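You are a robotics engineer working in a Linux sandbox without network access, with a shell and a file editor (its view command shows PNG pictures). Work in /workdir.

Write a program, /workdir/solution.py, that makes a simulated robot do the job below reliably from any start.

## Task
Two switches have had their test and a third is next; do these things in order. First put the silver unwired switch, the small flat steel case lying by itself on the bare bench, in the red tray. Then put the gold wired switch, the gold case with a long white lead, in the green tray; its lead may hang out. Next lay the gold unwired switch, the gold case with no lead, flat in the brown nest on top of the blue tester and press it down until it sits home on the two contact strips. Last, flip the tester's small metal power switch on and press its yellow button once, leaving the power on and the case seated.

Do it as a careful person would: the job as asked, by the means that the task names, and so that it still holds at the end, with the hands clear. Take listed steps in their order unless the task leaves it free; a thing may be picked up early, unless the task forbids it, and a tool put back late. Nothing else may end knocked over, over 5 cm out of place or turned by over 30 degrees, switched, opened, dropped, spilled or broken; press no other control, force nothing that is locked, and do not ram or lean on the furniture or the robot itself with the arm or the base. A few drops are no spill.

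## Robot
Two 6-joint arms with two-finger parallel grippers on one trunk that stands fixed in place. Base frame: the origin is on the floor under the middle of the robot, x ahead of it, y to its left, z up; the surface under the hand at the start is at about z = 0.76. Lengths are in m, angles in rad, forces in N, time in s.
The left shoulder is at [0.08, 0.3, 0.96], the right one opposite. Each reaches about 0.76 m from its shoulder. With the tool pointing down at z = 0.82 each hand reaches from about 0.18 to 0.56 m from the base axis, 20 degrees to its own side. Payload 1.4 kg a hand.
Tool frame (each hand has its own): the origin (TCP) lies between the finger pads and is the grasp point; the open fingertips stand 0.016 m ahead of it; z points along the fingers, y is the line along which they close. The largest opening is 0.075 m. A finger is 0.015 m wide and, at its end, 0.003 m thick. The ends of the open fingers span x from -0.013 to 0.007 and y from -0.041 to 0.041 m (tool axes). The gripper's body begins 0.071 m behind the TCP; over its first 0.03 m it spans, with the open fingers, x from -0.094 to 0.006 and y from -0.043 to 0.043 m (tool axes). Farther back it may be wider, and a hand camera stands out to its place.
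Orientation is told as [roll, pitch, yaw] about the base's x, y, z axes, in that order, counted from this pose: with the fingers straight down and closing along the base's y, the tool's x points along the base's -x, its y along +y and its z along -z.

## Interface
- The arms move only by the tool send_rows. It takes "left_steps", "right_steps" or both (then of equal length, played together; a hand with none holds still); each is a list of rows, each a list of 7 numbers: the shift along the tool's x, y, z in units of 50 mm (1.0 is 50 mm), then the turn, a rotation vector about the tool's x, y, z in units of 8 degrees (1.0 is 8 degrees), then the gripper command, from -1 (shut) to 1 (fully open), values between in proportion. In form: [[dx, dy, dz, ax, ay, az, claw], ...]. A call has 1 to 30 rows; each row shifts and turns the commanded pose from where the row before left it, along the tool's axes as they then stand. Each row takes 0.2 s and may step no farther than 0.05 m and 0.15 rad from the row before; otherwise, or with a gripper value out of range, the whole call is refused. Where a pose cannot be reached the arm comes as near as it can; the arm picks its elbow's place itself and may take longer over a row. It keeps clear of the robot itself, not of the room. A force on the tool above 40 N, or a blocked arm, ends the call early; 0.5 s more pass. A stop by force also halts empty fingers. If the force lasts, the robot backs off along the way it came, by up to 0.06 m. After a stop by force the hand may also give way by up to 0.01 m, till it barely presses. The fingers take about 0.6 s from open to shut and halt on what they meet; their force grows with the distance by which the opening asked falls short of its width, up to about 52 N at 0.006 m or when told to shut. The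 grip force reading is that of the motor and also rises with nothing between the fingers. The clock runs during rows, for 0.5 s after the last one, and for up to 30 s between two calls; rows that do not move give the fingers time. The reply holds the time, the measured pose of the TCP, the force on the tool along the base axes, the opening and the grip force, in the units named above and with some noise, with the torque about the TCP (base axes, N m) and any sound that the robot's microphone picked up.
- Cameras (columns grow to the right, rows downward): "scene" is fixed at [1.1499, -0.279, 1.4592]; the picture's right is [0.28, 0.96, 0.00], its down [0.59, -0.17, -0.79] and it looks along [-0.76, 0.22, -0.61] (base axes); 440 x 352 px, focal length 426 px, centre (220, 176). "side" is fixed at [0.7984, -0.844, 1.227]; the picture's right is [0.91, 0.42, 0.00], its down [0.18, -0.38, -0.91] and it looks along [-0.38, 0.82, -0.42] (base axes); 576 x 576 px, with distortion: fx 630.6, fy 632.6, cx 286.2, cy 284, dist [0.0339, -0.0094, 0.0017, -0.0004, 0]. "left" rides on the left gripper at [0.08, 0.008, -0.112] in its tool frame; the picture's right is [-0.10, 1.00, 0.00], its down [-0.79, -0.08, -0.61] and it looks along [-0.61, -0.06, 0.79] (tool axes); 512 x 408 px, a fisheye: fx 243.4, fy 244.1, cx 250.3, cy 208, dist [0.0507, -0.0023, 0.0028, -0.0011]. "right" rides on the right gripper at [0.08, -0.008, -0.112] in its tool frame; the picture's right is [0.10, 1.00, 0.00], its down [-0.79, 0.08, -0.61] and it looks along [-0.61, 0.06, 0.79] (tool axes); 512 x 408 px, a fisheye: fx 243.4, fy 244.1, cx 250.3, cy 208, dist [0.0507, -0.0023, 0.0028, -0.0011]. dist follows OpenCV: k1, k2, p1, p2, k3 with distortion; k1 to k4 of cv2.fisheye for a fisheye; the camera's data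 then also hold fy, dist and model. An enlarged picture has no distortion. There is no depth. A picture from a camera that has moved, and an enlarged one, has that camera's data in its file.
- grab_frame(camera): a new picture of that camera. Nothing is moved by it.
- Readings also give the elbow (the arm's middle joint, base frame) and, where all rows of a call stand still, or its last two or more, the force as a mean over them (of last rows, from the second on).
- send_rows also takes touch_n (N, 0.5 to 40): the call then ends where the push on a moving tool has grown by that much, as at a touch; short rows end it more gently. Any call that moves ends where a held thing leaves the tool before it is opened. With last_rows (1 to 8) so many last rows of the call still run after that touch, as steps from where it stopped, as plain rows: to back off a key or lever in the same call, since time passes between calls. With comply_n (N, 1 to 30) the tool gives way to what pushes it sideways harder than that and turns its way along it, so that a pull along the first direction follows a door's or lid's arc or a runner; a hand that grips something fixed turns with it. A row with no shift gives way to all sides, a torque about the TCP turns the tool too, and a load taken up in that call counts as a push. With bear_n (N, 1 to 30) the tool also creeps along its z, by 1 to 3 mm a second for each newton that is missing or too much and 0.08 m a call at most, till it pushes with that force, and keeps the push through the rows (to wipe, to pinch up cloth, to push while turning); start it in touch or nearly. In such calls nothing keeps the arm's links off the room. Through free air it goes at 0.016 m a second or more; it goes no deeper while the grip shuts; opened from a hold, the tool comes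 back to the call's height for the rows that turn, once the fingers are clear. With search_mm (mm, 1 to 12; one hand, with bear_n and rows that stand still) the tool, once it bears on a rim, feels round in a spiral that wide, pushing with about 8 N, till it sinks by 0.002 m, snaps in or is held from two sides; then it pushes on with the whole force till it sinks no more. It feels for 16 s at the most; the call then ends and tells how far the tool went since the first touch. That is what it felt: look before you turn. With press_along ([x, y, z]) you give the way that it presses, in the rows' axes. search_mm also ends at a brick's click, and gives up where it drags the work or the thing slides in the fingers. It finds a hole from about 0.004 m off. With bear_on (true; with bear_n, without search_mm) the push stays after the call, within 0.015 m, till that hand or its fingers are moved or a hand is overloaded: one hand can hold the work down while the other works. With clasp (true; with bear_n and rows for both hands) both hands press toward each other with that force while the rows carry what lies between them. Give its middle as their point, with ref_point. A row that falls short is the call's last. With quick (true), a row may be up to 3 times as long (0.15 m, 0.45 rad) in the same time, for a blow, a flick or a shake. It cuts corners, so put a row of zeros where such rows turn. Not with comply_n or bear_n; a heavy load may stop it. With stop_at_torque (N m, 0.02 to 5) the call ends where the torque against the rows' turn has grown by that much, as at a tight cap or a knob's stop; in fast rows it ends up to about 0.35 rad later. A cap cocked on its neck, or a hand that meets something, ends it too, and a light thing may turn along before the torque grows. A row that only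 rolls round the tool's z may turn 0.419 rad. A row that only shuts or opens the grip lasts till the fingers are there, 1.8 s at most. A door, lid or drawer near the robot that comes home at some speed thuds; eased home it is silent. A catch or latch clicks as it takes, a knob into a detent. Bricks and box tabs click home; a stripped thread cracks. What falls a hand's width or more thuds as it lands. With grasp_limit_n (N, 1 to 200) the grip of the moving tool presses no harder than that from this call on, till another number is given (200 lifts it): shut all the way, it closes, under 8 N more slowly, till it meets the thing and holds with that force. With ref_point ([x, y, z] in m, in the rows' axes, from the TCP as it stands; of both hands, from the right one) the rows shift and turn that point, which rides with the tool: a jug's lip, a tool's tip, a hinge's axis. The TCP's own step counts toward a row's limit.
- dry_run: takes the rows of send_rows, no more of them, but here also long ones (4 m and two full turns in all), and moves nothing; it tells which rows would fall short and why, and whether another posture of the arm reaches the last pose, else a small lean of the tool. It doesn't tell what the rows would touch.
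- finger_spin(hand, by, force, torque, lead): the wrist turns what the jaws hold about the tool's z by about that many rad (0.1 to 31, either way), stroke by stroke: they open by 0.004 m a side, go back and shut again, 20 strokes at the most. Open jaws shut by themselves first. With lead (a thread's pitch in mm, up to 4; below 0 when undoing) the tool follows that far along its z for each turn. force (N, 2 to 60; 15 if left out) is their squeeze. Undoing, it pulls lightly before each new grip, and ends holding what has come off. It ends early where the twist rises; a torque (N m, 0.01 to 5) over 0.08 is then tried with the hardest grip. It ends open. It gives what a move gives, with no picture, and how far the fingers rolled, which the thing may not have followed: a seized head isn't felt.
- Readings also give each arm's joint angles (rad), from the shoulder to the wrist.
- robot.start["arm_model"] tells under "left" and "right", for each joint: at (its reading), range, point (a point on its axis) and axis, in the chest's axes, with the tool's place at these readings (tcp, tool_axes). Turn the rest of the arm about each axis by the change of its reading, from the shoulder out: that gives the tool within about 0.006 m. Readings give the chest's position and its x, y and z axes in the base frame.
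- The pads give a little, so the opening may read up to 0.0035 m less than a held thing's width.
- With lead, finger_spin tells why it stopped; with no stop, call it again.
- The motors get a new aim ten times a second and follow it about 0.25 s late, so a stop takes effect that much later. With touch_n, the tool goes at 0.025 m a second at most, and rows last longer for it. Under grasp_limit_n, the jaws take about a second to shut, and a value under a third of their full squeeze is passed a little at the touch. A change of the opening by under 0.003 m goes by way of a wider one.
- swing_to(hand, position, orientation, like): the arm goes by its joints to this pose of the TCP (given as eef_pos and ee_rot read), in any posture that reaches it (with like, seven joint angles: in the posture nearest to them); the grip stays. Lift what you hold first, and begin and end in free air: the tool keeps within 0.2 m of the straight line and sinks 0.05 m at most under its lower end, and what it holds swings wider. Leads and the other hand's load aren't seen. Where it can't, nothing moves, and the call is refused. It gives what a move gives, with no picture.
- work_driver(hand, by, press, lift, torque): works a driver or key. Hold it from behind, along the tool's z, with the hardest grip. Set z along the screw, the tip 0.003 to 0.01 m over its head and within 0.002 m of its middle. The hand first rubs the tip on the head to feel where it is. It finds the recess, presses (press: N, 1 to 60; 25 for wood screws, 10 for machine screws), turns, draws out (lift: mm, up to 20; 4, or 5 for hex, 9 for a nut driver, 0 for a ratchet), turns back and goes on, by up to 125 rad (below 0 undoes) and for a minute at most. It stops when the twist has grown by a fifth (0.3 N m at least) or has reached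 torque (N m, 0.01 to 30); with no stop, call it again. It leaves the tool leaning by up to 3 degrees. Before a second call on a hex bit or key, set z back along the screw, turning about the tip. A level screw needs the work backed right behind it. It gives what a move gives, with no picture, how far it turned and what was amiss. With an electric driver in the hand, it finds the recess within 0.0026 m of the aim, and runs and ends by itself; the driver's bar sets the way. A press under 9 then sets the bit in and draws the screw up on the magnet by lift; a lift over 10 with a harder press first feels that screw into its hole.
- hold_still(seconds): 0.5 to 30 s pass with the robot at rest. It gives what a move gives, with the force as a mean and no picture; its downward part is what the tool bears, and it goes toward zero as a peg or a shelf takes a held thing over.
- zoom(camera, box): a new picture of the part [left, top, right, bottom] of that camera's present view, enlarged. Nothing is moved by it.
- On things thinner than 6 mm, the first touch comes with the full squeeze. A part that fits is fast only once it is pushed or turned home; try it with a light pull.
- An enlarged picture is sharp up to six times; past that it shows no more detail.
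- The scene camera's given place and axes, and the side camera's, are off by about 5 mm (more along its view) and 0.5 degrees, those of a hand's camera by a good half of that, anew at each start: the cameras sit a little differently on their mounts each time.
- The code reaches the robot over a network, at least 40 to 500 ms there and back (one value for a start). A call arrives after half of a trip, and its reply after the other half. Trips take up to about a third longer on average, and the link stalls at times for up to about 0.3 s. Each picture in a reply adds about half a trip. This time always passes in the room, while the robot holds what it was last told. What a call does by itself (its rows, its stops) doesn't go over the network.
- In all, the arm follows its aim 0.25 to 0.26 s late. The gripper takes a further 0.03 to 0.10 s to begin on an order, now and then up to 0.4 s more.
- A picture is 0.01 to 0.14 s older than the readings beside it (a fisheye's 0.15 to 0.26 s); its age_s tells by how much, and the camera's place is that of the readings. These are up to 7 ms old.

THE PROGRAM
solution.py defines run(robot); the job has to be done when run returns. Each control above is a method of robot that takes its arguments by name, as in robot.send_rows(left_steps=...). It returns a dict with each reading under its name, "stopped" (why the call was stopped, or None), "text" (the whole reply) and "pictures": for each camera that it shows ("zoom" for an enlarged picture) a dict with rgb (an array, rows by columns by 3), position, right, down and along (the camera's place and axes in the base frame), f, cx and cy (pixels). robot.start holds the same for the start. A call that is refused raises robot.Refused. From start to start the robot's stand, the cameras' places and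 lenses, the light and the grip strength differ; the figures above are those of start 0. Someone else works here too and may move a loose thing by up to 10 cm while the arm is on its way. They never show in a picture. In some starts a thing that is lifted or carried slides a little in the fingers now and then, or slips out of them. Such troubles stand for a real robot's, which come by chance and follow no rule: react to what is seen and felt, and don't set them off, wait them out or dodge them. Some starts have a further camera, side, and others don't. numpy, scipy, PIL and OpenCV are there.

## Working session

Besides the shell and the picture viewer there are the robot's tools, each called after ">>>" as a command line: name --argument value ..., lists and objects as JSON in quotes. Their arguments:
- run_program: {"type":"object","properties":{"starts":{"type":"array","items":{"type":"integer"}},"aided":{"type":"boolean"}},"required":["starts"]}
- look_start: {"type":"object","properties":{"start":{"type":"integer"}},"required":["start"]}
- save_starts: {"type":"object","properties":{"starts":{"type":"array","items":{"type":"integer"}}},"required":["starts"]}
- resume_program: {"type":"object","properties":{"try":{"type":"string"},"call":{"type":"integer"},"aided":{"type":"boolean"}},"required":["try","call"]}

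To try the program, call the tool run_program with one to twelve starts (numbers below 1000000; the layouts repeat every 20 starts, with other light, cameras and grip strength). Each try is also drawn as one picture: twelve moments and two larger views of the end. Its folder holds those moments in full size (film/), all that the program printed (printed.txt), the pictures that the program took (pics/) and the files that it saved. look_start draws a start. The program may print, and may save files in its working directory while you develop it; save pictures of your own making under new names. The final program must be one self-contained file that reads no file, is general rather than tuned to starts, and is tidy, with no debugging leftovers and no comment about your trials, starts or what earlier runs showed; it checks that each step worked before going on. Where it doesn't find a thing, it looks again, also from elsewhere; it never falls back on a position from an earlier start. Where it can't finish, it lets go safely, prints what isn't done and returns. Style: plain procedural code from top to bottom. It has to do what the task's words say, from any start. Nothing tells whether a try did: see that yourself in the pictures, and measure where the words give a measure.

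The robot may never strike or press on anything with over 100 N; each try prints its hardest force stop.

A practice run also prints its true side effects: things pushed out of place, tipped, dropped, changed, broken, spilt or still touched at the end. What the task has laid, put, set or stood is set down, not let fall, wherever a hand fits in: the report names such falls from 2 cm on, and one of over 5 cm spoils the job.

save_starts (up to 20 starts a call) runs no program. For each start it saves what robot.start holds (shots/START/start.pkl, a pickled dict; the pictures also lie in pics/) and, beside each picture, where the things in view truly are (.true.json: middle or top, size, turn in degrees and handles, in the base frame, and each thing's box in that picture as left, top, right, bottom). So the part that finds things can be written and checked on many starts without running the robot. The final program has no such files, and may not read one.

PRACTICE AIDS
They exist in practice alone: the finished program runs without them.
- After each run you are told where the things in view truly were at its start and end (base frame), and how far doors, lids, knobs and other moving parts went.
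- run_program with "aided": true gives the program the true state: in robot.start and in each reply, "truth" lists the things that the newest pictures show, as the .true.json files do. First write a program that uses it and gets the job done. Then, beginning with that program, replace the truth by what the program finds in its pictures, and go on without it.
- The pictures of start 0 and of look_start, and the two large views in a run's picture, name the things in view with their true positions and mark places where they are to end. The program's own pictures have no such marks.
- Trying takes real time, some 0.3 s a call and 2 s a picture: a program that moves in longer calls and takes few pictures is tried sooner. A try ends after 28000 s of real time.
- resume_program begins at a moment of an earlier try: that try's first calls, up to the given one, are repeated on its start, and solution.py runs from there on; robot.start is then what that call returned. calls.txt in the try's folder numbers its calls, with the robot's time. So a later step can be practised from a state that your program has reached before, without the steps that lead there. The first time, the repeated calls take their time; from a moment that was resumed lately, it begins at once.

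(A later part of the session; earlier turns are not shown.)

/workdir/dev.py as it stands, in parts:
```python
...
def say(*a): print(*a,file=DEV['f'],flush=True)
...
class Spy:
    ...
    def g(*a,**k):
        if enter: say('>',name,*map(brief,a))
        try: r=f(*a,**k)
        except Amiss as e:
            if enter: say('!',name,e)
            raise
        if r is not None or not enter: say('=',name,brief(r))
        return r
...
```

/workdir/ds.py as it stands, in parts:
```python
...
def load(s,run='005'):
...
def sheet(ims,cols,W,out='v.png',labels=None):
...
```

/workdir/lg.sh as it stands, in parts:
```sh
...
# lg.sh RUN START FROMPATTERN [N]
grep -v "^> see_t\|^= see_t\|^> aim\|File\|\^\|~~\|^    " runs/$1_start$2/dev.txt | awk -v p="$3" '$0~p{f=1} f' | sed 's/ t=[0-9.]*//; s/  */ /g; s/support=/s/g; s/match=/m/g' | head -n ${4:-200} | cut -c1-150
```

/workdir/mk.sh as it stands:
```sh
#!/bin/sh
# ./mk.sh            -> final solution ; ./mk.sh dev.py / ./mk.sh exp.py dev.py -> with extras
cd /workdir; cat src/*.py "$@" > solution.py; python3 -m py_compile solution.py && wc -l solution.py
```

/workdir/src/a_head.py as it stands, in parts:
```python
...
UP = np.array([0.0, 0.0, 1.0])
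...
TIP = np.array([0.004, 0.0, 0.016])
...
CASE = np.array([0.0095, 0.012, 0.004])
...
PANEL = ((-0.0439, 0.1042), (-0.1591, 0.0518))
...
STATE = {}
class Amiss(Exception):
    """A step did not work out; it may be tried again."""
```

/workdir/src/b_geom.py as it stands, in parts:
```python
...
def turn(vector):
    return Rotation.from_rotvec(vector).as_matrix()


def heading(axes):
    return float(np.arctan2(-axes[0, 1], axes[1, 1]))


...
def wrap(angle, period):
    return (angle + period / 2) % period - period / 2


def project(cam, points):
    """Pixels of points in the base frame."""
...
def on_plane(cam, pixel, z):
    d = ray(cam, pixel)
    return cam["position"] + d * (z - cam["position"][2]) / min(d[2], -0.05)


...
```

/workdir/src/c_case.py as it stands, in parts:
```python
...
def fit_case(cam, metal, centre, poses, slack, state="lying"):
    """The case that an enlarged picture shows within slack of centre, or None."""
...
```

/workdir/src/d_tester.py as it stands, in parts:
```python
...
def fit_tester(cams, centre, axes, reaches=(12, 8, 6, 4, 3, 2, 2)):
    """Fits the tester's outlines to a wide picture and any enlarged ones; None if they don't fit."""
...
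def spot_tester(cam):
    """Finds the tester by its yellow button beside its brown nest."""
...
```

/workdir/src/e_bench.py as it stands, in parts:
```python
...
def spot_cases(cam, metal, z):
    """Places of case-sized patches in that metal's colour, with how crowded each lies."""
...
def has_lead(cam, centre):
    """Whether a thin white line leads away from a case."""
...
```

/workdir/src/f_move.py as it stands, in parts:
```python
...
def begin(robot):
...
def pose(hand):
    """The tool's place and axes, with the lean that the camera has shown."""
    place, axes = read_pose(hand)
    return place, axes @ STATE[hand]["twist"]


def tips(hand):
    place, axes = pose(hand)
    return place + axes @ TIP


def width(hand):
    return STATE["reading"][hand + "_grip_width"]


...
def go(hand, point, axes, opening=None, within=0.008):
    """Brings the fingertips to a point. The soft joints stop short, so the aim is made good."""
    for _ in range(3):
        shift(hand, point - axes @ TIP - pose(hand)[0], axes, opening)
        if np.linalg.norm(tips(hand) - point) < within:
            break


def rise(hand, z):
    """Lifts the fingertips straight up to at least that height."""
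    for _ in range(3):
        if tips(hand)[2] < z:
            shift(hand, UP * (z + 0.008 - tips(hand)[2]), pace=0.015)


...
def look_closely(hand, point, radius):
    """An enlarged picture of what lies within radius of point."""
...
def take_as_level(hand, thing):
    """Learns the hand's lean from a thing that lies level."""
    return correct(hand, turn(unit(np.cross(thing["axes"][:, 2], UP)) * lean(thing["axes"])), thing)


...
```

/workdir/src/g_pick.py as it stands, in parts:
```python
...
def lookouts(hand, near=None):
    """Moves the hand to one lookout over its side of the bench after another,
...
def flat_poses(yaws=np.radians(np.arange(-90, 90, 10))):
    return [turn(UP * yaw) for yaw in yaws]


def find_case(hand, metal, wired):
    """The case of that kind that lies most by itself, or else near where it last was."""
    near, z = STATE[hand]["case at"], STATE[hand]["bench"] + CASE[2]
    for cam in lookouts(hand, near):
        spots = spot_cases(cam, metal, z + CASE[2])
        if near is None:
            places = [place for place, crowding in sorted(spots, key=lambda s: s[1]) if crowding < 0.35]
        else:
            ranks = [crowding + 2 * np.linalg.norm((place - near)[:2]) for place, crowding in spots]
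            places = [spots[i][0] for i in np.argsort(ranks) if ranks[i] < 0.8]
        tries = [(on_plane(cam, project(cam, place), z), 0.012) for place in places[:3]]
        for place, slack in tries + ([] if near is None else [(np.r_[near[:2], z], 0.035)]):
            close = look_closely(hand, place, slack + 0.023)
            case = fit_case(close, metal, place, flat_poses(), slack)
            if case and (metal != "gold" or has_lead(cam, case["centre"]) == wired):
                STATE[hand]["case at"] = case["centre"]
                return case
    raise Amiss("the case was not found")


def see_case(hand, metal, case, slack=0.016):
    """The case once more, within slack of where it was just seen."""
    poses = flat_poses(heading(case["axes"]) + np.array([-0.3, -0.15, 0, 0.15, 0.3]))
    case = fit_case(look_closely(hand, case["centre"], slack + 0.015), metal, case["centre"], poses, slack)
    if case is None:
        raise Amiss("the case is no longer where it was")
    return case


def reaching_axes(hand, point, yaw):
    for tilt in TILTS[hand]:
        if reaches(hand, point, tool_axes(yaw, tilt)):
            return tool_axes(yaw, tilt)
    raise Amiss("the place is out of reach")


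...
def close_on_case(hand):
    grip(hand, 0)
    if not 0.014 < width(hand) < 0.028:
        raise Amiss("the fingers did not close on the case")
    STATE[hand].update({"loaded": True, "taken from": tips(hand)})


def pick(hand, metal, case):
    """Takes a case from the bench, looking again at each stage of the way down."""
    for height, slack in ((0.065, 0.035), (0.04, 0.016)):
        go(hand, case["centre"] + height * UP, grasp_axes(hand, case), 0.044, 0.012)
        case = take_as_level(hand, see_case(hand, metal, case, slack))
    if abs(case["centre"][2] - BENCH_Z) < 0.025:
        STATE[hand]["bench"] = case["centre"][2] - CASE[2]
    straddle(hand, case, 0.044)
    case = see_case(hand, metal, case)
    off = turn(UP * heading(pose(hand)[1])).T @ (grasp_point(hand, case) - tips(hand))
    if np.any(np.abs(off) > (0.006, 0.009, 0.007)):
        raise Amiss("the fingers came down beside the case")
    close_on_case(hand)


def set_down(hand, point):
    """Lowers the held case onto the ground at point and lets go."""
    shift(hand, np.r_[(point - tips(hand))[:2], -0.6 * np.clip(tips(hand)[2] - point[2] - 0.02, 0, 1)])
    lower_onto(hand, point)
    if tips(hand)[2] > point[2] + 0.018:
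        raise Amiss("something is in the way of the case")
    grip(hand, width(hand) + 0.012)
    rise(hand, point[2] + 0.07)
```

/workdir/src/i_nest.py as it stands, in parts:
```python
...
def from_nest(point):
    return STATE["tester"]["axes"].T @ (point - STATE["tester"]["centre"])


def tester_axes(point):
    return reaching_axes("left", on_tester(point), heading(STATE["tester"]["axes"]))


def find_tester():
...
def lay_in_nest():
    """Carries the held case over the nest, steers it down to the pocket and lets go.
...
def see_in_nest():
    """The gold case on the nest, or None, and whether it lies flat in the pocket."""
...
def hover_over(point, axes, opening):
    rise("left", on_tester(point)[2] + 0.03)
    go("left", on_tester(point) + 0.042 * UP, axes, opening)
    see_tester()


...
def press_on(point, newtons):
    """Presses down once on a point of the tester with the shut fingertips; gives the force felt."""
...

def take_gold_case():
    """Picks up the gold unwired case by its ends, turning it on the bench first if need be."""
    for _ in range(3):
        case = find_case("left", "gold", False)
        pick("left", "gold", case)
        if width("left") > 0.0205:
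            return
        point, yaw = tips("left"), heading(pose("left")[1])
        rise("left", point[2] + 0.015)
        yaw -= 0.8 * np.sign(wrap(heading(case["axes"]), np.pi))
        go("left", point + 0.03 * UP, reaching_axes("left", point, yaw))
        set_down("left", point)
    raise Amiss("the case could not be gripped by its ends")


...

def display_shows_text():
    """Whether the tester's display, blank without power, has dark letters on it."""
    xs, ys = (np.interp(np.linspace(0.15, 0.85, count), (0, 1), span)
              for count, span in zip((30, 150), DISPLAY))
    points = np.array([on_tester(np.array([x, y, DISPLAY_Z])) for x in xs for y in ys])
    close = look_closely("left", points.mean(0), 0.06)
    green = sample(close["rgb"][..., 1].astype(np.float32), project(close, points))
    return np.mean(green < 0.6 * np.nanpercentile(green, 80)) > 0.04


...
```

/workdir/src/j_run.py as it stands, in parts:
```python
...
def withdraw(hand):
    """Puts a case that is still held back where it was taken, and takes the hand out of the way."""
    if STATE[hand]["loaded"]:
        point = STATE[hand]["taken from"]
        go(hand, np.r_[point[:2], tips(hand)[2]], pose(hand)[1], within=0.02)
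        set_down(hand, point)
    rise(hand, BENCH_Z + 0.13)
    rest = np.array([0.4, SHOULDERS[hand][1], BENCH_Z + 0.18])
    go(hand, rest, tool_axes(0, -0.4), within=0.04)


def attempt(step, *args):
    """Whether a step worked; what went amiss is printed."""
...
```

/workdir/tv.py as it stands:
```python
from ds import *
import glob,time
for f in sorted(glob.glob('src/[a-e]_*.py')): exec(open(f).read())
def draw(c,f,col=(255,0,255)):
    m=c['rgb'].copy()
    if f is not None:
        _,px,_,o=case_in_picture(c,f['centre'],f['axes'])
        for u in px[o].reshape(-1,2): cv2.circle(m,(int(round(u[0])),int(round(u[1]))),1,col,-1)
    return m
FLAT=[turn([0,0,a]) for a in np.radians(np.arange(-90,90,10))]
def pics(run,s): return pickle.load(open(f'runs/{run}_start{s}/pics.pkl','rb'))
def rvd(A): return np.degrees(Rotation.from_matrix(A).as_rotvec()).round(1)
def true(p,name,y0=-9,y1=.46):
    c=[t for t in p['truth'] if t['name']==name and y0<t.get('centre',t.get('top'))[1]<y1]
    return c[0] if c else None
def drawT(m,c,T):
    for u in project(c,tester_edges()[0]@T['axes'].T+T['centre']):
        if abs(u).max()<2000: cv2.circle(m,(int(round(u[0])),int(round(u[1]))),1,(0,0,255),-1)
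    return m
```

```bash
cd /workdir && cat > ed.py <<'E'
def sub(f,a,b):
    f='src/'+f if not f.startswith(('dev','exp')) else f
    s=open(f).read(); assert s.count(a)==1,(f,a,s.count(a)); open(f,'w').write(s.replace(a,b))
def between(f,a,b,new):
    f='src/'+f; s=open(f).read(); i=s.index(a); j=s.index(b,i) if b else len(s); open(f,'w').write(s[:i]+new+s[j:])
E
python3 - <<'E'
from ed import *
between('g_pick.py','def find_case(','def see_case(','''def over_tester(point):
    return STATE["tester"] is not None and all(
        low < value < high for value, (low, high) in zip(from_nest(point), PANEL))


def on_ground(hand, cam, point):
    """The middle of a case that is seen in line with point: on the tester, or else on the bench."""
    pixel = project(cam, point)
    if STATE["tester"]:
        place = on_plane(cam, pixel, STATE["tester"]["centre"][2])
        if over_tester(place):
            return place
    return on_plane(cam, pixel, STATE[hand]["bench"] + CASE[2])


def find_case(hand, metal, wired):
    """The case of that kind that lies most by itself, or else near where it last was."""
    near, z = STATE[hand]["case at"], STATE[hand]["bench"] + CASE[2]
    for cam in lookouts(hand, near):
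        spots = [(on_ground(hand, cam, place), crowding)
                 for place, crowding in spot_cases(cam, metal, z + CASE[2])]
        if near is None:
            ranks = [crowding / 0.35 for _, crowding in spots]
        else:
            ranks = [crowding + np.linalg.norm((place - near)[:2]) / 0.25 for place, crowding in spots]
        tries = [(spots[i][0], 0.012) for i in np.argsort(ranks)[:3] if ranks[i] < 1]
        if near is not None:
            height = STATE["tester"]["centre"][2] if over_tester(near) else z
            tries.append((np.r_[near[:2], height], 0.035))
        for place, slack in tries:
            case = fit_case(look_closely(hand, place, slack + 0.023), metal, place, flat_poses(), slack)
            if case and (metal != "gold" or over_tester(place) or has_lead(cam, case["centre"]) == wired):
                STATE[hand]["case at"] = case["centre"]
                return case
    raise Amiss("the case was not found")


''')
sub('g_pick.py','''    """Takes a case from the bench, looking again at each stage of the way down."""''','''    """Takes a case up, looking again at each stage of the way down."""''')
sub('g_pick.py','''        case = take_as_level(hand, see_case(hand, metal, case, slack))
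''','''        case = see_case(hand, metal, case, slack)
        if not over_tester(case["centre"]):
            case = take_as_level(hand, case)
''')
between('i_nest.py','def take_gold_case','def display_shows_text','''def take_gold_case(case):
    """Picks up the gold unwired case by its ends, turning it on the bench first if need be."""
    for _ in range(3):
        case = case or find_case("left", "gold", False)
        pick("left", "gold", case)
        if width("left") > 0.0205:
            return
        point = STATE["left"]["first taken from"]
        yaw = heading(pose("left")[1]) - 0.8 * np.sign(wrap(heading(case["axes"]), np.pi))
        carry("left", point, reaching_axes("left", point, yaw))
        set_down("left", point)
        case = None
    raise Amiss("the case could not be gripped by its ends")


def seat_in_nest():
    find_tester()
    case, seated, last = None, False, STATE["left"]["case at"]
    if not STATE["left"]["loaded"] and last is not None and over_tester(last):
        hover_over(np.zeros(3), tester_axes(0.04 * UP), 0.03)
        case, seated = see_in_nest()
    if not seated:
        if not STATE["left"]["loaded"]:
            take_gold_case(case)
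        lay_in_nest()
        case, seated = see_in_nest()
    if not seated:
        raise Amiss("the case does not lie in the pocket")
    if press_on(from_nest(case["centre"]) + CASE[2] * UP, 10) < 5:
        raise Amiss("the press on the case was not felt")
    if not see_in_nest()[1]:
        raise Amiss("the case does not sit home")


''')
sub('g_pick.py','''    STATE[hand].update({"loaded": True, "taken from": tips(hand)})
''','''    STATE[hand]["loaded"] = True
    if not over_tester(tips(hand)):
        STATE[hand]["taken from"] = tips(hand)
''')
sub('i_nest.py','"first taken from"','"taken from"')
sub('g_pick.py','''def set_down(hand, point):''','''def carry(hand, point, axes):
    """Lifts the held case a little and takes it level to over point."""
    rise(hand, max(tips(hand)[2], point[2]) + 0.015)
    go(hand, np.r_[point[:2], tips(hand)[2]], axes, within=0.015)


def set_down(hand, point):''')
sub('j_run.py','''        go(hand, np.r_[point[:2], tips(hand)[2]], pose(hand)[1], within=0.02)
''','''        carry(hand, point, reaching_axes(hand, point, 0))
''')
E
cat > exp.py <<'E'
# ---- experiment: lay the case with offsets, look, re-pick
def run(robot):
    begin(robot); attempt(find_fingertips,'left')
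    rng=np.random.default_rng(int(abs(robot.start['left_eef_pos'][0])*1e5))
    offs=[(-5,0),(5,0),(0,5),(0,-4.5),(-4.2,0),(-7,2),(4,-4),(7,6),(0,0)]
    rng.shuffle(offs[:-1])
    global aim_at_nest
    aim=aim_at_nest; cur=[np.zeros(3)]
    aim_at_nest=lambda d: aim(d)+cur[0]
    def one():
        find_tester(); case=None; last=STATE['left']['case at']
        if not STATE['left']['loaded'] and last is not None and over_tester(last):
            hover_over(np.zeros(3), tester_axes(0.04 * UP), 0.03)
            case,_=see_in_nest()
        if not STATE['left']['loaded']: take_gold_case(case)
        lay_in_nest(); see_in_nest()
    for o in offs:
        say('### offset',o); cur[0]=np.r_[o,0]*1e-3
        for _ in range(3):
            try: one(); break
            except Amiss as e: say('#### amiss',e); attempt(back_off,'left')
    attempt(withdraw,'left')
E
./mk.sh exp.py dev.py
```

```text
1249 solution.py
```

>>> run_program --starts '[0,2]' --aided true

```text
start 0: the program ran to its end; ended at 827 s after 710 calls; force stops 0; side effects: spare was dropped, not set down; unwired switch was let fall 8 cm into its place; picture: runs/013_start0/film.png
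truly, at the start (base frame, m): unwired switch middle [0.55, -0.23, 0.764], turned -90.0 degrees; red parts tray top [0.43, -0.15, 0.763], turned -90.0 degrees; wired switch middle [0.57, -0.34, 0.764], turned -90.0 degrees; green parts tray top [0.43, -0.4, 0.763], turned -90.0 degrees; unwired switch middle [0.51, 0.23, 0.764], turned -90.0 degrees; tester nest top [0.65, 0.232, 0.83], turned -90.0 degrees; tester power switch middle [0.643, 0.107, 0.839], turned to -18.0 degrees (shut -18.0, open 18.0); test button middle [0.647, 0.16, 0.827], slid to -0.0 (shut 0.0, open 0.004); parts tray middle [0.43, -0.4, 0.78], turned -90.0 degrees; parts tray middle [0.43, -0.15, 0.78], turned -90.0 degrees; wired switch middle [0.464, 0.549, 0.843], turned -47.0 degrees; cooling fan switch middle [0.66, -0.186, 0.852], turned to -18.0 degrees (shut -18.0, open 18.0); steel case middle [0.417, 0.581, 0.764], turned -110.0 degrees; switch lead middle [0.699, -0.241, 0.812]; heat dial middle [0.664, -0.131, 0.845], turned to 0.0 degrees (shut 0.0, open 180.0); wired switch middle [0.477, 0.6, 0.805], turned -159.0 degrees
truly, at the end (base frame, m): unwired switch middle [0.55, -0.23, 0.764], turned -90.0 degrees; red parts tray top [0.43, -0.15, 0.763], turned -90.0 degrees; wired switch middle [0.57, -0.34, 0.764], turned -90.0 degrees; green parts tray top [0.43, -0.4, 0.763], turned -90.0 degrees; unwired switch middle [0.561, 0.237, 0.764], turned -66.0 degrees; tester nest top [0.65, 0.232, 0.83], turned -90.0 degrees; tester power switch middle [0.643, 0.107, 0.839], turned to -18.0 degrees (shut -18.0, open 18.0); test button middle [0.647, 0.16, 0.827], slid to -0.0 (shut 0.0, open 0.004); parts tray middle [0.43, -0.4, 0.78], turned -90.0 degrees; parts tray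 middle [0.43, -0.15, 0.78], turned -90.0 degrees; wired switch middle [0.464, 0.549, 0.843], turned -47.0 degrees; cooling fan switch middle [0.66, -0.186, 0.852], turned to -18.0 degrees (shut -18.0, open 18.0); switch lead middle [0.699, -0.241, 0.812]; heat dial middle [0.664, -0.131, 0.845], turned to 0.0 degrees (shut 0.0, open 180.0); wired switch middle [0.477, 0.6, 0.805], turned -159.0 degrees; switch bunch middle [0.623, 0.53, 0.789], turned -90.0 degrees
truly, parts that move: tester power switch turns from -18 (shut) to 18 (open) degrees: -18 at the start, -18 to -18 on the way, -18 at the end; test button slides from 0 (shut) to 4 (open) mm: -0 at the start, -0 to -0 on the way, -0 at the end; cooling fan switch turns from -18 (shut) to 18 (open) degrees: -18 at the start, -18 to -18 on the way, -18 at the end; heat dial turns from 0 (shut) to 180 (open) degrees: 0 at the start, 0 to 0 on the way, 0 at the end

start 2: the program ran to its end; ended at 730 s after 695 calls; force stops 0; side effects: spare was dropped, not set down; unwired switch was let fall 7 cm into its place; picture: runs/013_start2/film.png
truly, at the start (base frame, m): unwired switch middle [0.5, -0.13, 0.764], turned -90.0 degrees; red parts tray top [0.38, -0.05, 0.763], turned -90.0 degrees; wired switch middle [0.52, -0.24, 0.764], turned -90.0 degrees; green parts tray top [0.38, -0.3, 0.763], turned -90.0 degrees; unwired switch middle [0.46, 0.33, 0.764], turned -90.0 degrees; tester nest top [0.6, 0.332, 0.83], turned -90.0 degrees; tester power switch middle [0.593, 0.207, 0.839], turned to -18.0 degrees (shut -18.0, open 18.0); test button middle [0.597, 0.26, 0.827], slid to -0.0 (shut 0.0, open 0.004); parts tray middle [0.38, -0.3, 0.78], turned -90.0 degrees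; parts tray middle [0.38, -0.05, 0.78], turned -90.0 degrees; cooling fan switch middle [0.61, -0.086, 0.852], turned to -18.0 degrees (shut -18.0, open 18.0); switch lead middle [0.649, -0.141, 0.812]; heat dial middle [0.614, -0.031, 0.845], turned to 0.0 degrees (shut 0.0, open 180.0); wired switch middle [0.414, 0.649, 0.843], turned -47.0 degrees; switch bunch middle [0.636, 0.582, 0.805], turned -90.0 degrees; switch bunch middle [0.573, 0.63, 0.789], turned -90.0 degrees
truly, at the end (base frame, m): unwired switch middle [0.5, -0.13, 0.764], turned -90.0 degrees; red parts tray top [0.38, -0.05, 0.763], turned -90.0 degrees; wired switch middle [0.52, -0.24, 0.764], turned -90.0 degrees; green parts tray top [0.38, -0.3, 0.763], turned -90.0 degrees; unwired switch middle [0.517, 0.315, 0.764], turned 139.0 degrees; tester nest top [0.6, 0.332, 0.83], turned -90.0 degrees; tester power switch middle [0.593, 0.207, 0.839], turned to -18.0 degrees (shut -18.0, open 18.0); test button middle [0.597, 0.26, 0.827], slid to -0.0 (shut 0.0, open 0.004); parts tray middle [0.38, -0.3, 0.78], turned -90.0 degrees; parts tray middle [0.38, -0.05, 0.78], turned -90.0 degrees; cooling fan switch middle [0.61, -0.086, 0.852], turned to -18.0 degrees (shut -18.0, open 18.0); switch lead middle [0.649, -0.141, 0.812]; heat dial middle [0.614, -0.031, 0.845], turned to 0.0 degrees (shut 0.0, open 180.0); wired switch middle [0.414, 0.649, 0.843], turned -47.0 degrees; switch bunch middle [0.636, 0.582, 0.805], turned -90.0 degrees; switch bunch middle [0.573, 0.63, 0.789], turned -90.0 degrees
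truly, parts that move: tester power switch turns from -18 (shut) to 18 (open) degrees: -18 at the start, -18 to -18 on the way, -18 at the end; test button slides from 0 (shut) to 4 (open) mm: -0 at the start, -0 to -0 on the way, -0 at the end; cooling fan switch turns from -18 (shut) to 18 (open) degrees: -18 at the start, -18 to -18 on the way, -18 at the end; heat dial turns from 0 (shut) to 180 (open) degrees: 0 at the start, 0 to 0 on the way, 0 at the end
```

```bash
cd /workdir && cat > ex.py <<'E'
import sys,re
for s in sys.argv[2:]:
    last='';print('start',s)
    for l in open(f'runs/{sys.argv[1]}_start{s}/dev.txt'):
        m=re.search(r'#(\d+) .*?(unw\S*\[.*)',l)
        if m: last=f'#{m[1]} '+m[2].strip()
        l=re.sub(r' +',' ',l.strip()).replace('support=','s').replace('match=','m')
        if l.startswith('### '): print(l[4:])
        elif l.startswith('####'): print('   ',l[5:],last)
        elif l.startswith('= see_in_nest'): print('   see',re.sub(r'<\[.*?\]','',l[14:]),last)
E
python3 ex.py 013 0 2 | cut -c1-120
```

```text
start 0
offset (-5, 0)
   see [ [0.1 6.9 1.5] s0.73 m0.77> False] #18 unw[646, 233, 834] y-90 t10
offset (5, 0)
   see [ [-0.1 8.6 1.5] s0.77 m0.76> False] #22 unw[646, 233, 834] y-90 t10
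    amiss nothing was felt under the fingers #24 unw[646, 233, 834] y-90 t10
   see [ [-0.3 6.5 1.9] s0.78 m0.76> False] #28 unw[646, 233, 834] y-90 t10
   see [ [ 1.8 -2.3 2.2] s0.85 m0.86> True] #40 unw[653, 232, 834] y-91 t0
offset (0, 5)
   see [ [ 1.2 -2.5 1.8] s0.83 m0.84> True] #44 unw[653, 232, 834] y-91 t0
   see [ [ 4.9 -2.5 0.9] s0.79 m0.82> False] #56 unw[651, 237, 835] y-90 t5
offset (0, -4.5)
   see [ [ 5.7 -3. 2.2] s0.85 m0.82> False] #60 unw[651, 237, 835] y-90 t5
   see [ [-3.5 -3.2 3. ] s0.85 m0.79> False] #84 unw[650, 228, 835] y-89 t5
offset (-4.2, 0)
   see [ [-4.4 -3.2 2.6] s0.89 m0.81> False] #88 unw[650, 228, 835] y-89 t5
    amiss nothing was felt under the fingers #90 unw[650, 228, 835] y-89 t5
   see [ [-4.4 -3.2 2.6] s0.90 m0.80> False] #94 unw[650, 228, 835] y-89 t5
    amiss nothing was felt under the fingers #96 unw[650, 228, 835] y-89 t5
   see [ [-4.3 -3.5 2.6] s0.85 m0.73> False] #100 unw[650, 228, 835] y-89 t5
    amiss nothing was felt under the fingers #102 unw[650, 228, 835] y-89 t5
offset (-7, 2)
   see [ [-4.5 -3.2 2.5] s0.89 m0.79> False] #106 unw[650, 228, 835] y-89 t5
   see [ [-1.3 6.6 1.4] s0.75 m0.77> False] #118 unw[646, 234, 834] y-87 t10
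offset (4, -4)
   see [ [ 5. -4.7 9.3] s0.73 m0.76> False] #122 unw[646, 234, 834] y-87 t10
   see [ [3.4 0.5 6.9] s0.74 m0.80> True] #152 unw[561, 237, 764] y-66 t0
offset (7, 6)
   see [ [-1.8 -1.8 -1.5] s0.68 m0.79> True] #156 unw[561, 237, 764] y-66 t0
    amiss the fingers came down beside the case #159 unw[561, 237, 764] y-66 t0
   see [ [-1.7 0.2 -1. ] s0.80 m0.79> True] #163 unw[561, 237, 764] y-66 t0
    amiss the fingers came down beside the case #166 unw[561, 237, 764] y-66 t0
   see [ [ 2.8 -1.7 6.2] s0.69 m0.78> True] #170 unw[561, 237, 764] y-66 t0
    amiss the fingers did not close on the case #173 unw[561, 237, 764] y-66 t0
offset (0, 0)
   see [ [1. 0.7 3.6] s0.75 m0.72> False] #177 unw[561, 237, 764] y-66 t0
    amiss nothing was felt under the fingers #179 unw[561, 237, 764] y-66 t0
   see [ [2.5 0.3 6.3] s0.70 m0.80> True] #183 unw[561, 237, 764] y-66 t0
    amiss nothing was felt under the fingers #185 unw[561, 237, 764] y-66 t0
   see [ [4.2 0.4 9.3] s0.72 m0.77> False] #189 unw[561, 237, 764] y-66 t0
    amiss nothing was felt under the fingers #191 unw[561, 237, 764] y-66 t0
start 2
offset (-5, 0)
   see [ [3.8 1.5 1.7] s0.69 m0.87> False] #16 unw[596, 333, 834] y-88 t10
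offset (5, 0)
   see [ [0.6 8.2 1.6] s0.81 m0.75> False] #20 unw[596, 333, 834] y-88 t10
    amiss nothing was felt under the fingers #22 unw[596, 333, 834] y-88 t10
   see [ [0.6 8.1 1.6] s0.80 m0.85> False] #26 unw[596, 333, 834] y-88 t10
   see [ [ 1.1 -7.1 -3.2] s0.86 m0.81> False] #38 unw[605, 334, 835] y-94 t10
offset (0, 5)
   see [ [ 0.5 -7.9 -3.8] s0.87 m0.79> False] #42 unw[605, 334, 835] y-94 t10
    amiss the fingers came down beside the case #45 unw[605, 334, 835] y-94 t10
   see [ [ 0.3 -8. -4. ] s0.85 m0.80> False] #49 unw[605, 334, 835] y-94 t10
    amiss the fingers came down beside the case #52 unw[605, 334, 835] y-94 t10
   see [ [ 0.4 -8. -4. ] s0.84 m0.79> False] #56 unw[605, 334, 835] y-94 t10
    amiss the fingers came down beside the case #59 unw[605, 334, 835] y-94 t10
offset (0, -4.5)
   see [ [ 3. -8.1 -0.4] s0.76 m0.80> False] #63 unw[605, 334, 835] y-94 t10
    amiss the fingers came down beside the case #66 unw[605, 334, 835] y-94 t10
   see [ [ 0.3 -8.2 -4. ] s0.84 m0.77> False] #70 unw[605, 334, 835] y-94 t10
    amiss the fingers came down beside the case #73 unw[605, 334, 835] y-94 t10
   see [ [ 8. -8.1 7.2] s0.74 m0.77> False] #77 unw[605, 334, 835] y-94 t10
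    amiss the fingers came down beside the case #80 unw[605, 334, 835] y-94 t10
offset (-4.2, 0)
   see [ [ 0.1 -7.8 -4.1] s0.89 m0.78> False] #84 unw[605, 334, 835] y-94 t10
    amiss the fingers came down beside the case #87 unw[605, 334, 835] y-94 t10
   see [ [ 0.2 -8.1 -3.9] s0.87 m0.79> False] #91 unw[605, 334, 835] y-94 t10
   see [ [1.1 9. 1.9] s0.81 m0.73> False] #103 unw[595, 331, 834] y-88 t10
offset (-7, 2)
   see [ [0.3 8. 1.5] s0.78 m0.74> False] #107 unw[595, 331, 834] y-88 t10
   see [ [1.4 0.9 2.1] s0.77 m0.75> False] #125 unw[517, 315, 764] y139 t0
offset (4, -4)
   see [ [ 0.6 -1.3 0.6] s0.79 m0.75> False] #129 unw[517, 315, 764] y139 t0
    amiss nothing was felt under the fingers #131 unw[517, 315, 764] y139 t0
   see [ [-0.9 0.4 -1.8] s0.75 m0.78> True] #135 unw[517, 315, 764] y139 t0
    amiss nothing was felt under the fingers #137 unw[517, 315, 764] y139 t0
   see [ [ 1.6 -1.2 2.3] s0.82 m0.75> False] #141 unw[517, 315, 764] y139 t0
    amiss nothing was felt under the fingers #143 unw[517, 315, 764] y139 t0
offset (7, 6)
   see [ [ 1.3 -0.7 2. ] s0.83 m0.74> False] #147 unw[517, 315, 764] y139 t0
    amiss nothing was felt under the fingers #149 unw[517, 315, 764] y139 t0
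   see [ [ 0.9 -1.5 1.2] s0.70 m0.74> False] #153 unw[517, 315, 764] y139 t0
    amiss nothing was felt under the fingers #155 unw[517, 315, 764] y139 t0
   see [ [ 0.7 -1.8 1.1] s0.78 m0.75> False] #159 unw[517, 315, 764] y139 t0
    amiss nothing was felt under the fingers #161 unw[517, 315, 764] y139 t0
offset (0, 0)
   see [ [-5.6 0.4 -8.7] s0.77 m0.79> False] #165 unw[517, 315, 764] y139 t0
    amiss nothing was felt under the fingers #167 unw[517, 315, 764] y139 t0
   see [ [ 1. -1.2 1.5] s0.77 m0.75> False] #171 unw[517, 315, 764] y139 t0
    amiss nothing was felt under the fingers #173 unw[517, 315, 764] y139 t0
   see [ [ 1.2 -1.4 1.8] s0.77 m0.74> False] #177 unw[517, 315, 764] y139 t0
    amiss nothing was felt under the fingers #179 unw[517, 315, 764] y139 t0
```

```bash
cd /workdir && awk '/#107 /{f=1} /#125 /{f=0} f' runs/013_start2/dev.txt | grep -v "File\|\^\|~~\|^    " | sed 's/ t=[0-9.]*//; s/  */ /g; s/support=/s/g; s/match=/m/g' | awk '/ l p=/{n++; if(n%3&&!/heard|w=0/) next} {print}' | cut -c1-130 | head -80
```

```text
 365 grab_frame #107 unw[595, 331, 834] y-88 t10
= fit_case <[598.4 333.7 830.9] [0.3 8. 1.5] s0.78 m0.74>
= see_in_nest [<[598.4 333.7 830.9] [0.3 8. 1.5] s0.78 m0.74> False]
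> take_gold_case <[598.4 333.7 830.9] [0.3 8. 1.5] s0.78 m0.74>
> pick left gold <[598.4 333.7 830.9] [0.3 8. 1.5] s0.78 m0.74>
 367 zoom #108 unw[595, 331, 834] y-88 t10
= fit_case <[583.2 335.8 847. ] [ 1.9 -7. 2.3] s0.85 m0.84>
 369 zoom #109 unw[595, 331, 834] y-88 t10
= fit_case <[602.1 333.6 828.8] [1.3 7.7 2.8] s0.85 m0.83>
 370 l p=[594.3 336.4 882.2] r=[ -1.4 -35.3 3.7] F=[-7.7 -0.2 -0.5] w=43.7 
> lower_onto left [604.6 333.7 824.8]
 373 l p=[600.6 332.9 862. ] r=[ -1.4 -36.4 3.8] F=[-0.2 0.6 1.5] w=43.7 
 376 l p=[597.4 333.1 850.6] r=[ -1.4 -36.3 3.9] F=[-1.1 -0.1 1.6] w=43.7 
 379 l p=[598. 333.2 842.1] r=[ -1.4 -36.4 3.9] F=[0.3 0.3 4.7] w=43.6 
 381 zoom #110 unw[595, 331, 834] y-88 t10
= fit_case <[596.7 331.5 831.6] [-1. 5.2 -4.6] s0.89 m0.73>
 383 l p=[600.1 335.1 841.4] r=[ -0.9 -37.4 3.8] F=[-1.5 -0.2 3.3] w=23.0 
> lay_in_nest
 386 l p=[596.8 331.7 878.9] r=[ -1.8 -35. 0.3] F=[-1.8 -0.8 -2.2] w=23.0 
 387 grab_frame #111 unw[591, 329, 871] y-93 t15
= take_as_level <[602.1 334.1 827. ] [ 0. -0. -0.4] s0.89>
= take_as_still <[602.1 334.1 827. ] [ 0. -0. -0.4] s0.89>
> aim_at_nest []
 388 zoom #112 unw[591, 329, 871] y-93 t15
= fit_case <[592.9 332.1 868.4] [ 0.3 15.6 -0.5] s1.00 m0.87>
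 389 grab_frame #113 unw[591, 329, 871] y-93 t15
= aim_at_nest [612.3 333.8 826.8]
 392 l p=[598.5 336.6 878.1] r=[ -1.4 -35.8 0.2] F=[4.1 0.2 0.8] w=23.0 
 395 l p=[598.8 335.9 871.2] r=[ -1.3 -36.4 0.1] F=[ 0.5 -0. 1.8] w=23.0 
> aim_at_nest [0.1335]
 398 zoom #114 unw[593, 334, 862] y-93 t14
= fit_case <[622. 333.2 847.1] [ 0.6 14.6 -0.4] s1.00 m0.85>
 399 grab_frame #115 unw[593, 334, 862] y-93 t14
= aim_at_nest [598.9 335.7 832.2]
 400 l p=[596.9 336.4 864.8] r=[ -1.3 -36.3 0.1] F=[1.6 0.1 1.3] w=23.0 
> aim_at_nest [0.1335 0.1627]
 401 zoom #116 unw[591, 334, 858] y-93 t14
= fit_case <[611.5 334.8 846.4] [ 0.6 16.6 -0.5] s0.90 m0.88>
 402 grab_frame #117 unw[591, 334, 858] y-93 t14
= aim_at_nest [593.9 335.7 834.1]
 405 l p=[594.1 337.7 853. ] r=[ -1.2 -36.4 0.2] F=[ 1.7 -0.3 1.7] w=23.0 
> aim_at_nest [0.1335 0.1627 0.1533]
 408 zoom #118 unw[585, 336, 875] y-93 t15
= fit_case <[602.9 338.7 865.2] [ 0.6 18.4 -0.7] s1.00 m0.81>
 409 grab_frame #119 unw[585, 336, 875] y-93 t15
= aim_at_nest [594. 332.9 835.5]
 410 l p=[583.4 336.5 900. ] r=[ -1.1 -36.3 -0.2] F=[7.1 0.5 0.3] w=23.0 
 413 l p=[580.2 335.1 886.7] r=[ -1.2 -36.3 -0.3] F=[1.4 0.2 1.8] w=23.0 
 416 l p=[580. 335. 878.8] r=[ -1.2 -36.3 -0.3] F=[ 0.1 -0.1 2. ] w=23.0 
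> aim_at_nest [0.1335 0.1627 0.1533 0.1507]
 418 zoom #120 unw[575, 335, 870] y-93 t14
= fit_case <[575. 335.4 861.8] [ 0.6 45.8 -0.4] s0.96 m0.85>
 419 grab_frame #121 unw[575, 335, 870] y-93 t14
= aim_at_nest [598.1 332.1 837.3]
 421 l p=[581.7 334.6 871.2] r=[ -1.2 -36.3 -0.4] F=[-1.8 -0.1 2.3] w=23.0 
> aim_at_nest [0.1335 0.1627 0.1533 0.1507]
 422 zoom #122 unw[576, 335, 864] y-93 t14
= fit_case <[596.3 335.8 852.4] [ 0.8 16.7 -0.9] s0.90 m0.87>
 423 grab_frame #123 unw[575, 335, 864] y-93 t14
= aim_at_nest [596.3 330.4 833.4]
 426 l p=[582.5 332.4 860. ] r=[ -1.3 -36.4 -0.2] F=[-0.3 0.3 2.4] w=23.0 
 429 l p=[581.9 331.9 849. ] r=[ -1.2 -36.1 -0.3] F=[-1.2 0.2 1.3] w=28.5 
> see_in_nest
 432 zoom #124 unw[517, 315, 764] y139 t0
```

```bash
cd /workdir && cat > t12.py <<'E'
from tv import *
import sys
P=pics('013',2); ims=[];L=[]
_g=gauge_case
for i in (112,114,116,120):
    p=P[i]; c=p['cam']; pl,ax=p['pose']; tip=pl+ax@TIP; mid=tip+CASE[2]*UP; sq=turn(UP*heading(ax))
    gauge_case=lambda cam,case:case
    f=fit_case(c,'gold',mid,[sq@turn([0,t,0]) for t in(-.3,-.15,0,.15,.3)],.01,'held'); g=_g(c,f)
    print(i,*[np.linalg.norm(q-c['position']).round(4) for q in(mid,f['centre'],g['centre'])],rvd(f['axes']))
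    m=draw(c,f); u=project(c,f['centre']).astype(int); ims.append(cv2.resize(m[max(u[1]-130,0):u[1]+130,max(u[0]-170,0):u[0]+170],(600,460)));L.append(i)
sheet(ims,2,600,labels=L)
E
python3 t12.py
```

```text
112 0.1434 0.1335 0.1338 [ 0.3 15.6 -0.5]
114 0.1434 0.1627 0.1627 [ 0.6 14.6 -0.4]
116 0.1435 0.1533 0.1533 [ 0.6 16.6 -0.5]
120 0.1435 0.133 0.1333 [ 0.6 45.8 -0.4]
```

View /workdir/v.png

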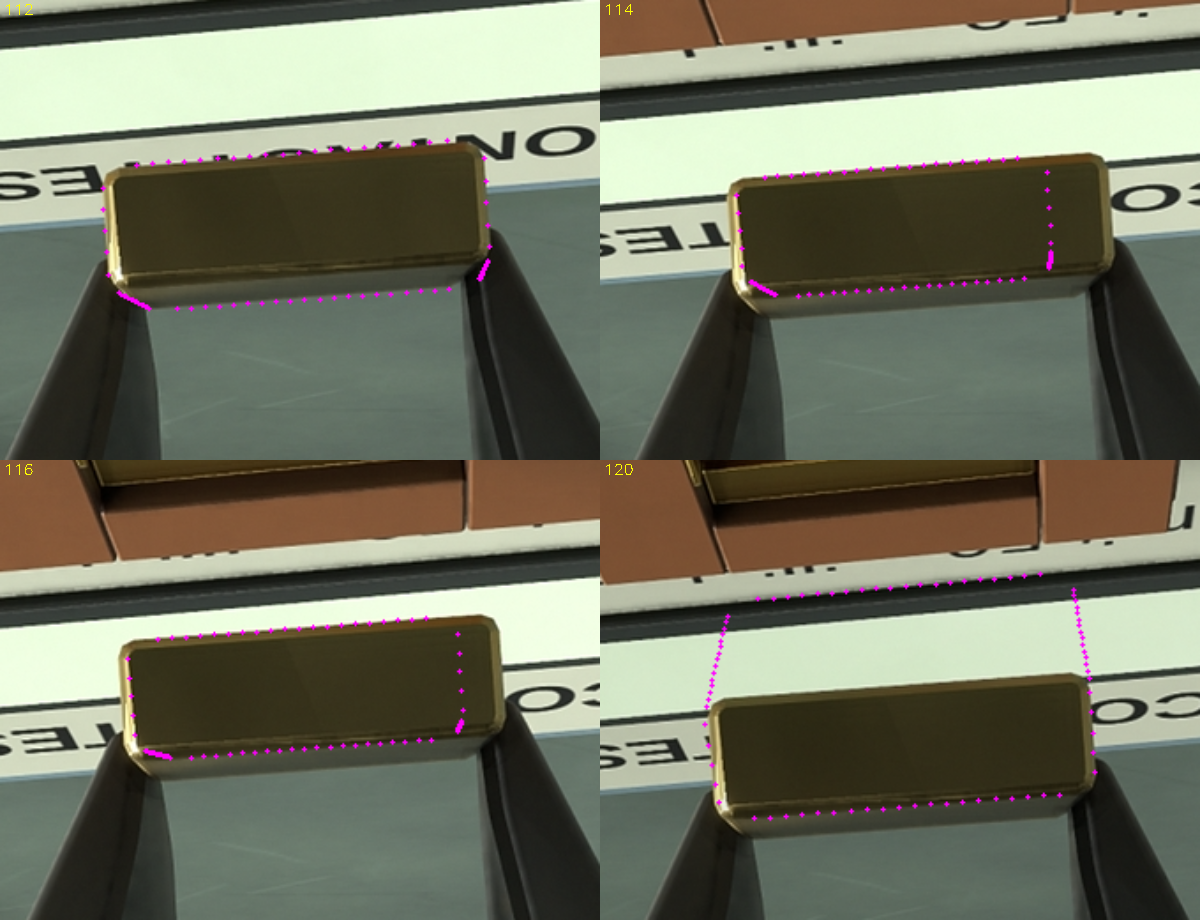

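```bash
cd /workdir && cat > mkreg.py <<'E'
# builds reg.pkl: (kind, name, cam, args..., expected)
from tv import *
import re,sys,os
R=pickle.load(open('reg.pkl','rb')) if os.path.exists('reg.pkl') else []
have={r['name'].split('#')[0] for r in R}
rng=np.random.default_rng(0)
for d in sorted(sum([glob.glob(f'runs/{r}_start*') for r in sys.argv[1:]],[])):
    run,s=d[5:].split('_start')
    if f'{run}:{s}' in have: continue
    P=pics(run,s); txt=open(d+'/dev.txt').read(); metal=None; prev=''
    lines=txt.split('\n')
    for k,l in enumerate(lines):
        m=re.match(r'> (?:pick|find_case) \w+ (\w+)|> put_in_tray (\w+)',l)
        if m: metal=m[1] or m[2]
        m=re.match(r' +\d+ zoom #(\d+)',l)
        if not m: continue
        i=int(m[1]); p=P[i]; name=f'{run}:{s}#{i}'
        if lines[k-1].startswith(('> aim_at_nest','> see_in_nest','> see_on')):
            wide=P[i+1]['cam']; T=spot_tester(wide)
            T=T and fit_tester([wide,p['cam']],T['centre'],T['axes'])
            tr=P[i+1]['truth']
            if not T or not tr: continue
            tn=[t for t in tr if t['name']=='tester nest']; tc=[t for t in tr if t['name']=='unwired switch' and t['centre'][1]>.1]
            if not tn: continue
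            off=np.array(tc[0]['centre'])-tn[0]['top'] if tc else np.ones(3)
            R.append(dict(kind='held' if 'aim' in lines[k-1] else 'nest',name=name,cam=p['cam'],pose=p['pose'],T=T,off=off,tilt=tc[0]['tilt'] if tc else 0))
        else:
            m=re.match(r'= fit_case <\[(.*?)\] \[(.*?)\]',lines[k+1])
            if m:
                c=np.array(m[1].split(),float)/1000; a=np.radians(np.array(m[2].split(),float))
                if c[2]<.785 and run!='013': R.append(dict(kind='lying',name=name,cam=p['cam'],metal=metal,centre=c,yaw=a[2],guess=c+rng.uniform(-1,1,3)*[.008,.008,.004]))
for r in R: r['cam']={k:v for k,v in r['cam'].items() if k not in('tones','gold','silver')}
pickle.dump(R,open('reg.pkl','wb'))
from collections import Counter; print(Counter(r['kind'] for r in R))
E
time python3 mkreg.py 011 012 013
cat > reg.py <<'E'
from tv import *
import sys,multiprocessing as mp
cv2.setNumThreads(1)
R=[r for r in pickle.load(open('reg.pkl','rb')) if r['kind']==sys.argv[1]]
def one(k):
    r=R[k]; c=r['cam']
    if r['kind']=='lying':
        f=fit_case(c,r['metal'],r['guess'],[turn(UP*(r['yaw']+a+.07)) for a in(-.3,-.15,0,.15,.3)],.016)
        return f and (f['centre']-r['centre'],f)
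    T=r['T']
    if r['kind']=='held':
        pl,ax=r['pose']; mid=pl+ax@TIP+CASE[2]*UP; sq=turn(UP*heading(ax))
        f=fit_held_case(c,mid,sq) if 'fit_held_case' in globals() else fit_case(c,'gold',mid,[sq@turn([0,t,0]) for t in(-.3,-.15,0,.15,.3)],.01,'held')
    else: f=fit_case(c,'gold',T['centre']+T['axes']@(CASE[2]*UP),[T['axes']@turn(UP*a) for a in(-.3,-.15,0,.15,.3)],.012,'sunk')
    return f and (T['axes'].T@(f['centre']-T['centre'])-r['off'],f)
if __name__=='__main__':
    t=time.time(); O=mp.Pool(2).map(one,range(len(R))); pickle.dump(O,open('regout.pkl','wb'))
    E=np.array([o[0] for o in O if o])*1000; lim=float(sys.argv[2])
    print(len(R),'none',[r['name'] for r,o in zip(R,O) if not o],'median',np.median(E,0).round(1),'p90',np.percentile(abs(E),90,axis=0).round(1),'min match',min(o[1]['match'] for o in O if o).round(2),'%.1fs each'%((time.time()-t)*2/len(R)))
    for r,o in zip(R,O):
        if o and abs(o[0]).max()*1000>lim: print(r['name'],(o[0]*1000).round(1),rvd(o[1]['axes']),r.get('tilt',''),'%.2f %.2f'%(o[1]['support'],o[1]['match']))
E
python3 reg.py held 2.5; python3 reg.py lying 3
```

```text
Counter({'lying': 148, 'held': 81, 'nest': 65})
81 none [] median [ 0.8 -0.1 -0.6] p90 [23.2  2.8 10. ] min match 0.74 0.2s each
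011:6#39 [ 4.5  0.2 -1.2] [ 1.  -2.   1.5] 2 0.99 0.80
012:10#37 [ 0.9  0.3 -4.1] [-0.  15.2  1.1] 2 0.89 0.85
012:15#33 [ 5.4 -0.4 -2.2] [-0.2  1.9  0.4] 1 1.00 0.87
012:15#37 [ 0.2 -0.1 -8.3] [-0.2 45.1  0.4] 7 0.87 0.90
012:15#39 [ 29.3  -4.5 -13.2] [ 0.5 17.2  0.3] 5 0.85 0.85
012:15#43 [ 1.1 -0.5 -4.8] [-0.  12.6  0.5] 4 0.88 0.85
012:18#39 [ 2.4 -0.2 -5.5] [-0.6 17.8  1.8] 3 0.84 0.89
012:19#33 [ 4.6  0.5 -1.5] [-0.1  1.1  0.3] 1 1.00 0.85
012:19#37 [ 1.1 -0.2 -4.4] [-0.1 13.4  0.1] 5 0.90 0.92
013:0#11 [ 1.2 -0.1 -3.4] [-0.2 18.2  1.2] 3 0.88 0.83
013:0#33 [ 4.5 -0.4 -2.3] [ 0.6 17.2  1.6] 9 0.60 0.91
013:0#35 [ 4.4  0.2 -2.6] [ 0.3 17.6  1.4] 9 0.97 0.91
013:0#37 [ 2.8  0.3 -4.5] [-0.2 33.5  1.4] 9 0.99 0.92
013:0#53 [-0.6  0.2 -6.2] [-0.5 43.1  1.6] 1 0.88 0.91
013:0#65 [ 24.   -3.  -11.9] [ 5.1 23.1  0.4] 6 0.79 0.82
013:0#67 [ 5.4 -0.2 -5.1] [-0.2 17.   1.5] 6 0.70 0.85
013:0#69 [12.4 -1.6 -7.2] [ 4.7 18.1  0.8] 6 0.74 0.81
013:0#79 [ 0.8  0.4 -2.7] [ 4.  17.9  0.7] 5 0.84 0.89
013:0#81 [ 23.6  -3.4 -11. ] [ 3.3 22.4  0.6] 5 0.76 0.83
013:0#113 [ 1.6 -0.2 -2.9] [-4.2 16.8  1.9] 5 0.88 0.84
013:0#115 [-0.3 -0.4 -7.6] [-0.9 45.8  1.2] 5 0.85 0.84
013:0#127 [ 24.   -2.8 -10.9] [ 0.8 15.8  1.6] 7 0.88 0.85
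013:0#131 [ 5.  -0.7 -4.3] [ 0.1 11.1  1. ] 6 0.97 0.86
013:0#133 [ 23.5  -3.2 -10.8] [ 0.6 15.7  0.6] 7 0.85 0.83
013:0#137 [-1.2  0.4 -5.2] [-0.1 46.9  1.4] 7 0.94 0.87
013:0#141 [ 23.2  -3.4 -10.1] [ 0.2 15.2  1.3] 6 0.88 0.85
013:0#143 [23.  -3.5 -9.3] [ 0.1 14.8  1.4] 6 0.88 0.86
013:0#145 [ 23.2  -3.6 -10.8] [ 0.3 15.8  1.4] 7 0.88 0.85
013:0#147 [ 23.9  -3.9 -10. ] [ 0.2 14.2  1.1] 5 0.88 0.85
013:2#114 [ 27.2  -2.5 -11.5] [ 0.6 14.6 -0.4] 14 1.00 0.85
013:2#116 [18.9 -1.3 -8.3] [ 0.6 16.6 -0.5] 14 0.90 0.88
013:2#118 [16.   0.7 -7.4] [ 0.6 18.4 -0.7] 15 1.00 0.81
013:2#120 [-1.8  0.2 -4.7] [ 0.6 45.8 -0.4] 14 0.96 0.85
013:2#122 [19.5  1.  -8. ] [ 0.8 16.7 -0.9] 14 0.90 0.87
148 none [] median [-0. -0. -0.] p90 [4.1 0.8 4.5] min match 0.58 0.2s each
011:2#10 [-4.4 -0.9  4.5] [-3.7  2.8  2.2]  0.87 0.86
011:6#8 [-4.2 -0.5  4.1] [ 2.6 -7.1  0.1]  0.83 0.80
011:6#19 [  9.3  -3.  -10.8] [ 1.2 -3.7 -0.1]  0.91 0.80
011:6#24 [-12.8  -1.8  14.9] [ 1.1 -0.6 -2. ]  0.74 0.77
011:6#30 [ 3.1 -0.9 -4.9] [-0.6 -1.1  0.2]  0.83 0.85
012:0#8 [ 4.1  0.5 -3.8] [ 0.7 -2.   3.9]  0.98 0.79
012:0#24 [-10.3  -1.2  11.4] [ 2.7 -0.7 -1. ]  0.74 0.83
012:0#49 [-31.1 -29.7  29.2] [ 1.8  1.3 26.7]  0.64 0.63
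012:0#53 [ 52.2  32.8 -42.4] [-1.3  3.3 28.9]  0.75 0.63
012:0#56 [-35.4   6.5  26. ] [ 2.4 -1.4  4.1]  0.73 0.65
012:0#61 [ 3.6 -1.2 -4.4] [  1.1  -0.4 -85. ]  0.74 0.71
012:0#65 [-23.1  -3.7  16.5] [ 0.7 13.5 14.3]  0.65 0.58
012:10#24 [-8.1 -0.8  8.7] [ 0.4  4.6 -2.8]  0.93 0.75
012:17#8 [-5.9 -3.8  7.8] [-1.8 -4.6  1.1]  0.77 0.74
012:18#8 [ 5.1  0.8 -4.9] [-0.8 -2.5 -2.6]  0.91 0.73
012:18#24 [-16.1  -2.   16.6] [ 0.4 -0.3 -3. ]  0.71 0.74
012:19#24 [ 4.8  1.1 -5.8] [ 0.3  3.4 -2.9]  0.92 0.73
012:6#8 [-5.2 -0.5  5.3] [ 2.4 -5.2 -0.1]  0.83 0.80
012:6#28 [-2.8  0.8  4.7] [-0.9 -1.2  0. ]  0.82 0.84
real	0m20.895s
user	0m19.994s
sys	0m0.986s
```

```bash
cd /workdir && python3 - <<'E'
from tv import *
R=[r for r in pickle.load(open('reg.pkl','rb')) if r['kind']=='held']
want='011:6#39 012:10#37 012:15#33 012:15#39 012:18#39 012:19#33 012:19#37 013:0#37 013:0#65 013:0#133 012:17#39 011:2#40'.split()
ims=[];L=[]
for r in R:
    if r['name'] in want:
        pl,ax=r['pose']; u=project(r['cam'],pl+ax@TIP+CASE[2]*UP).astype(int)
        ims.append(cv2.resize(r['cam']['rgb'][max(u[1]-130,0):u[1]+80,max(u[0]-150,0):u[0]+150],(330,231)));L.append(r['name'])
sheet(ims,4,330,labels=L)
E
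```

```text
(no output)
```

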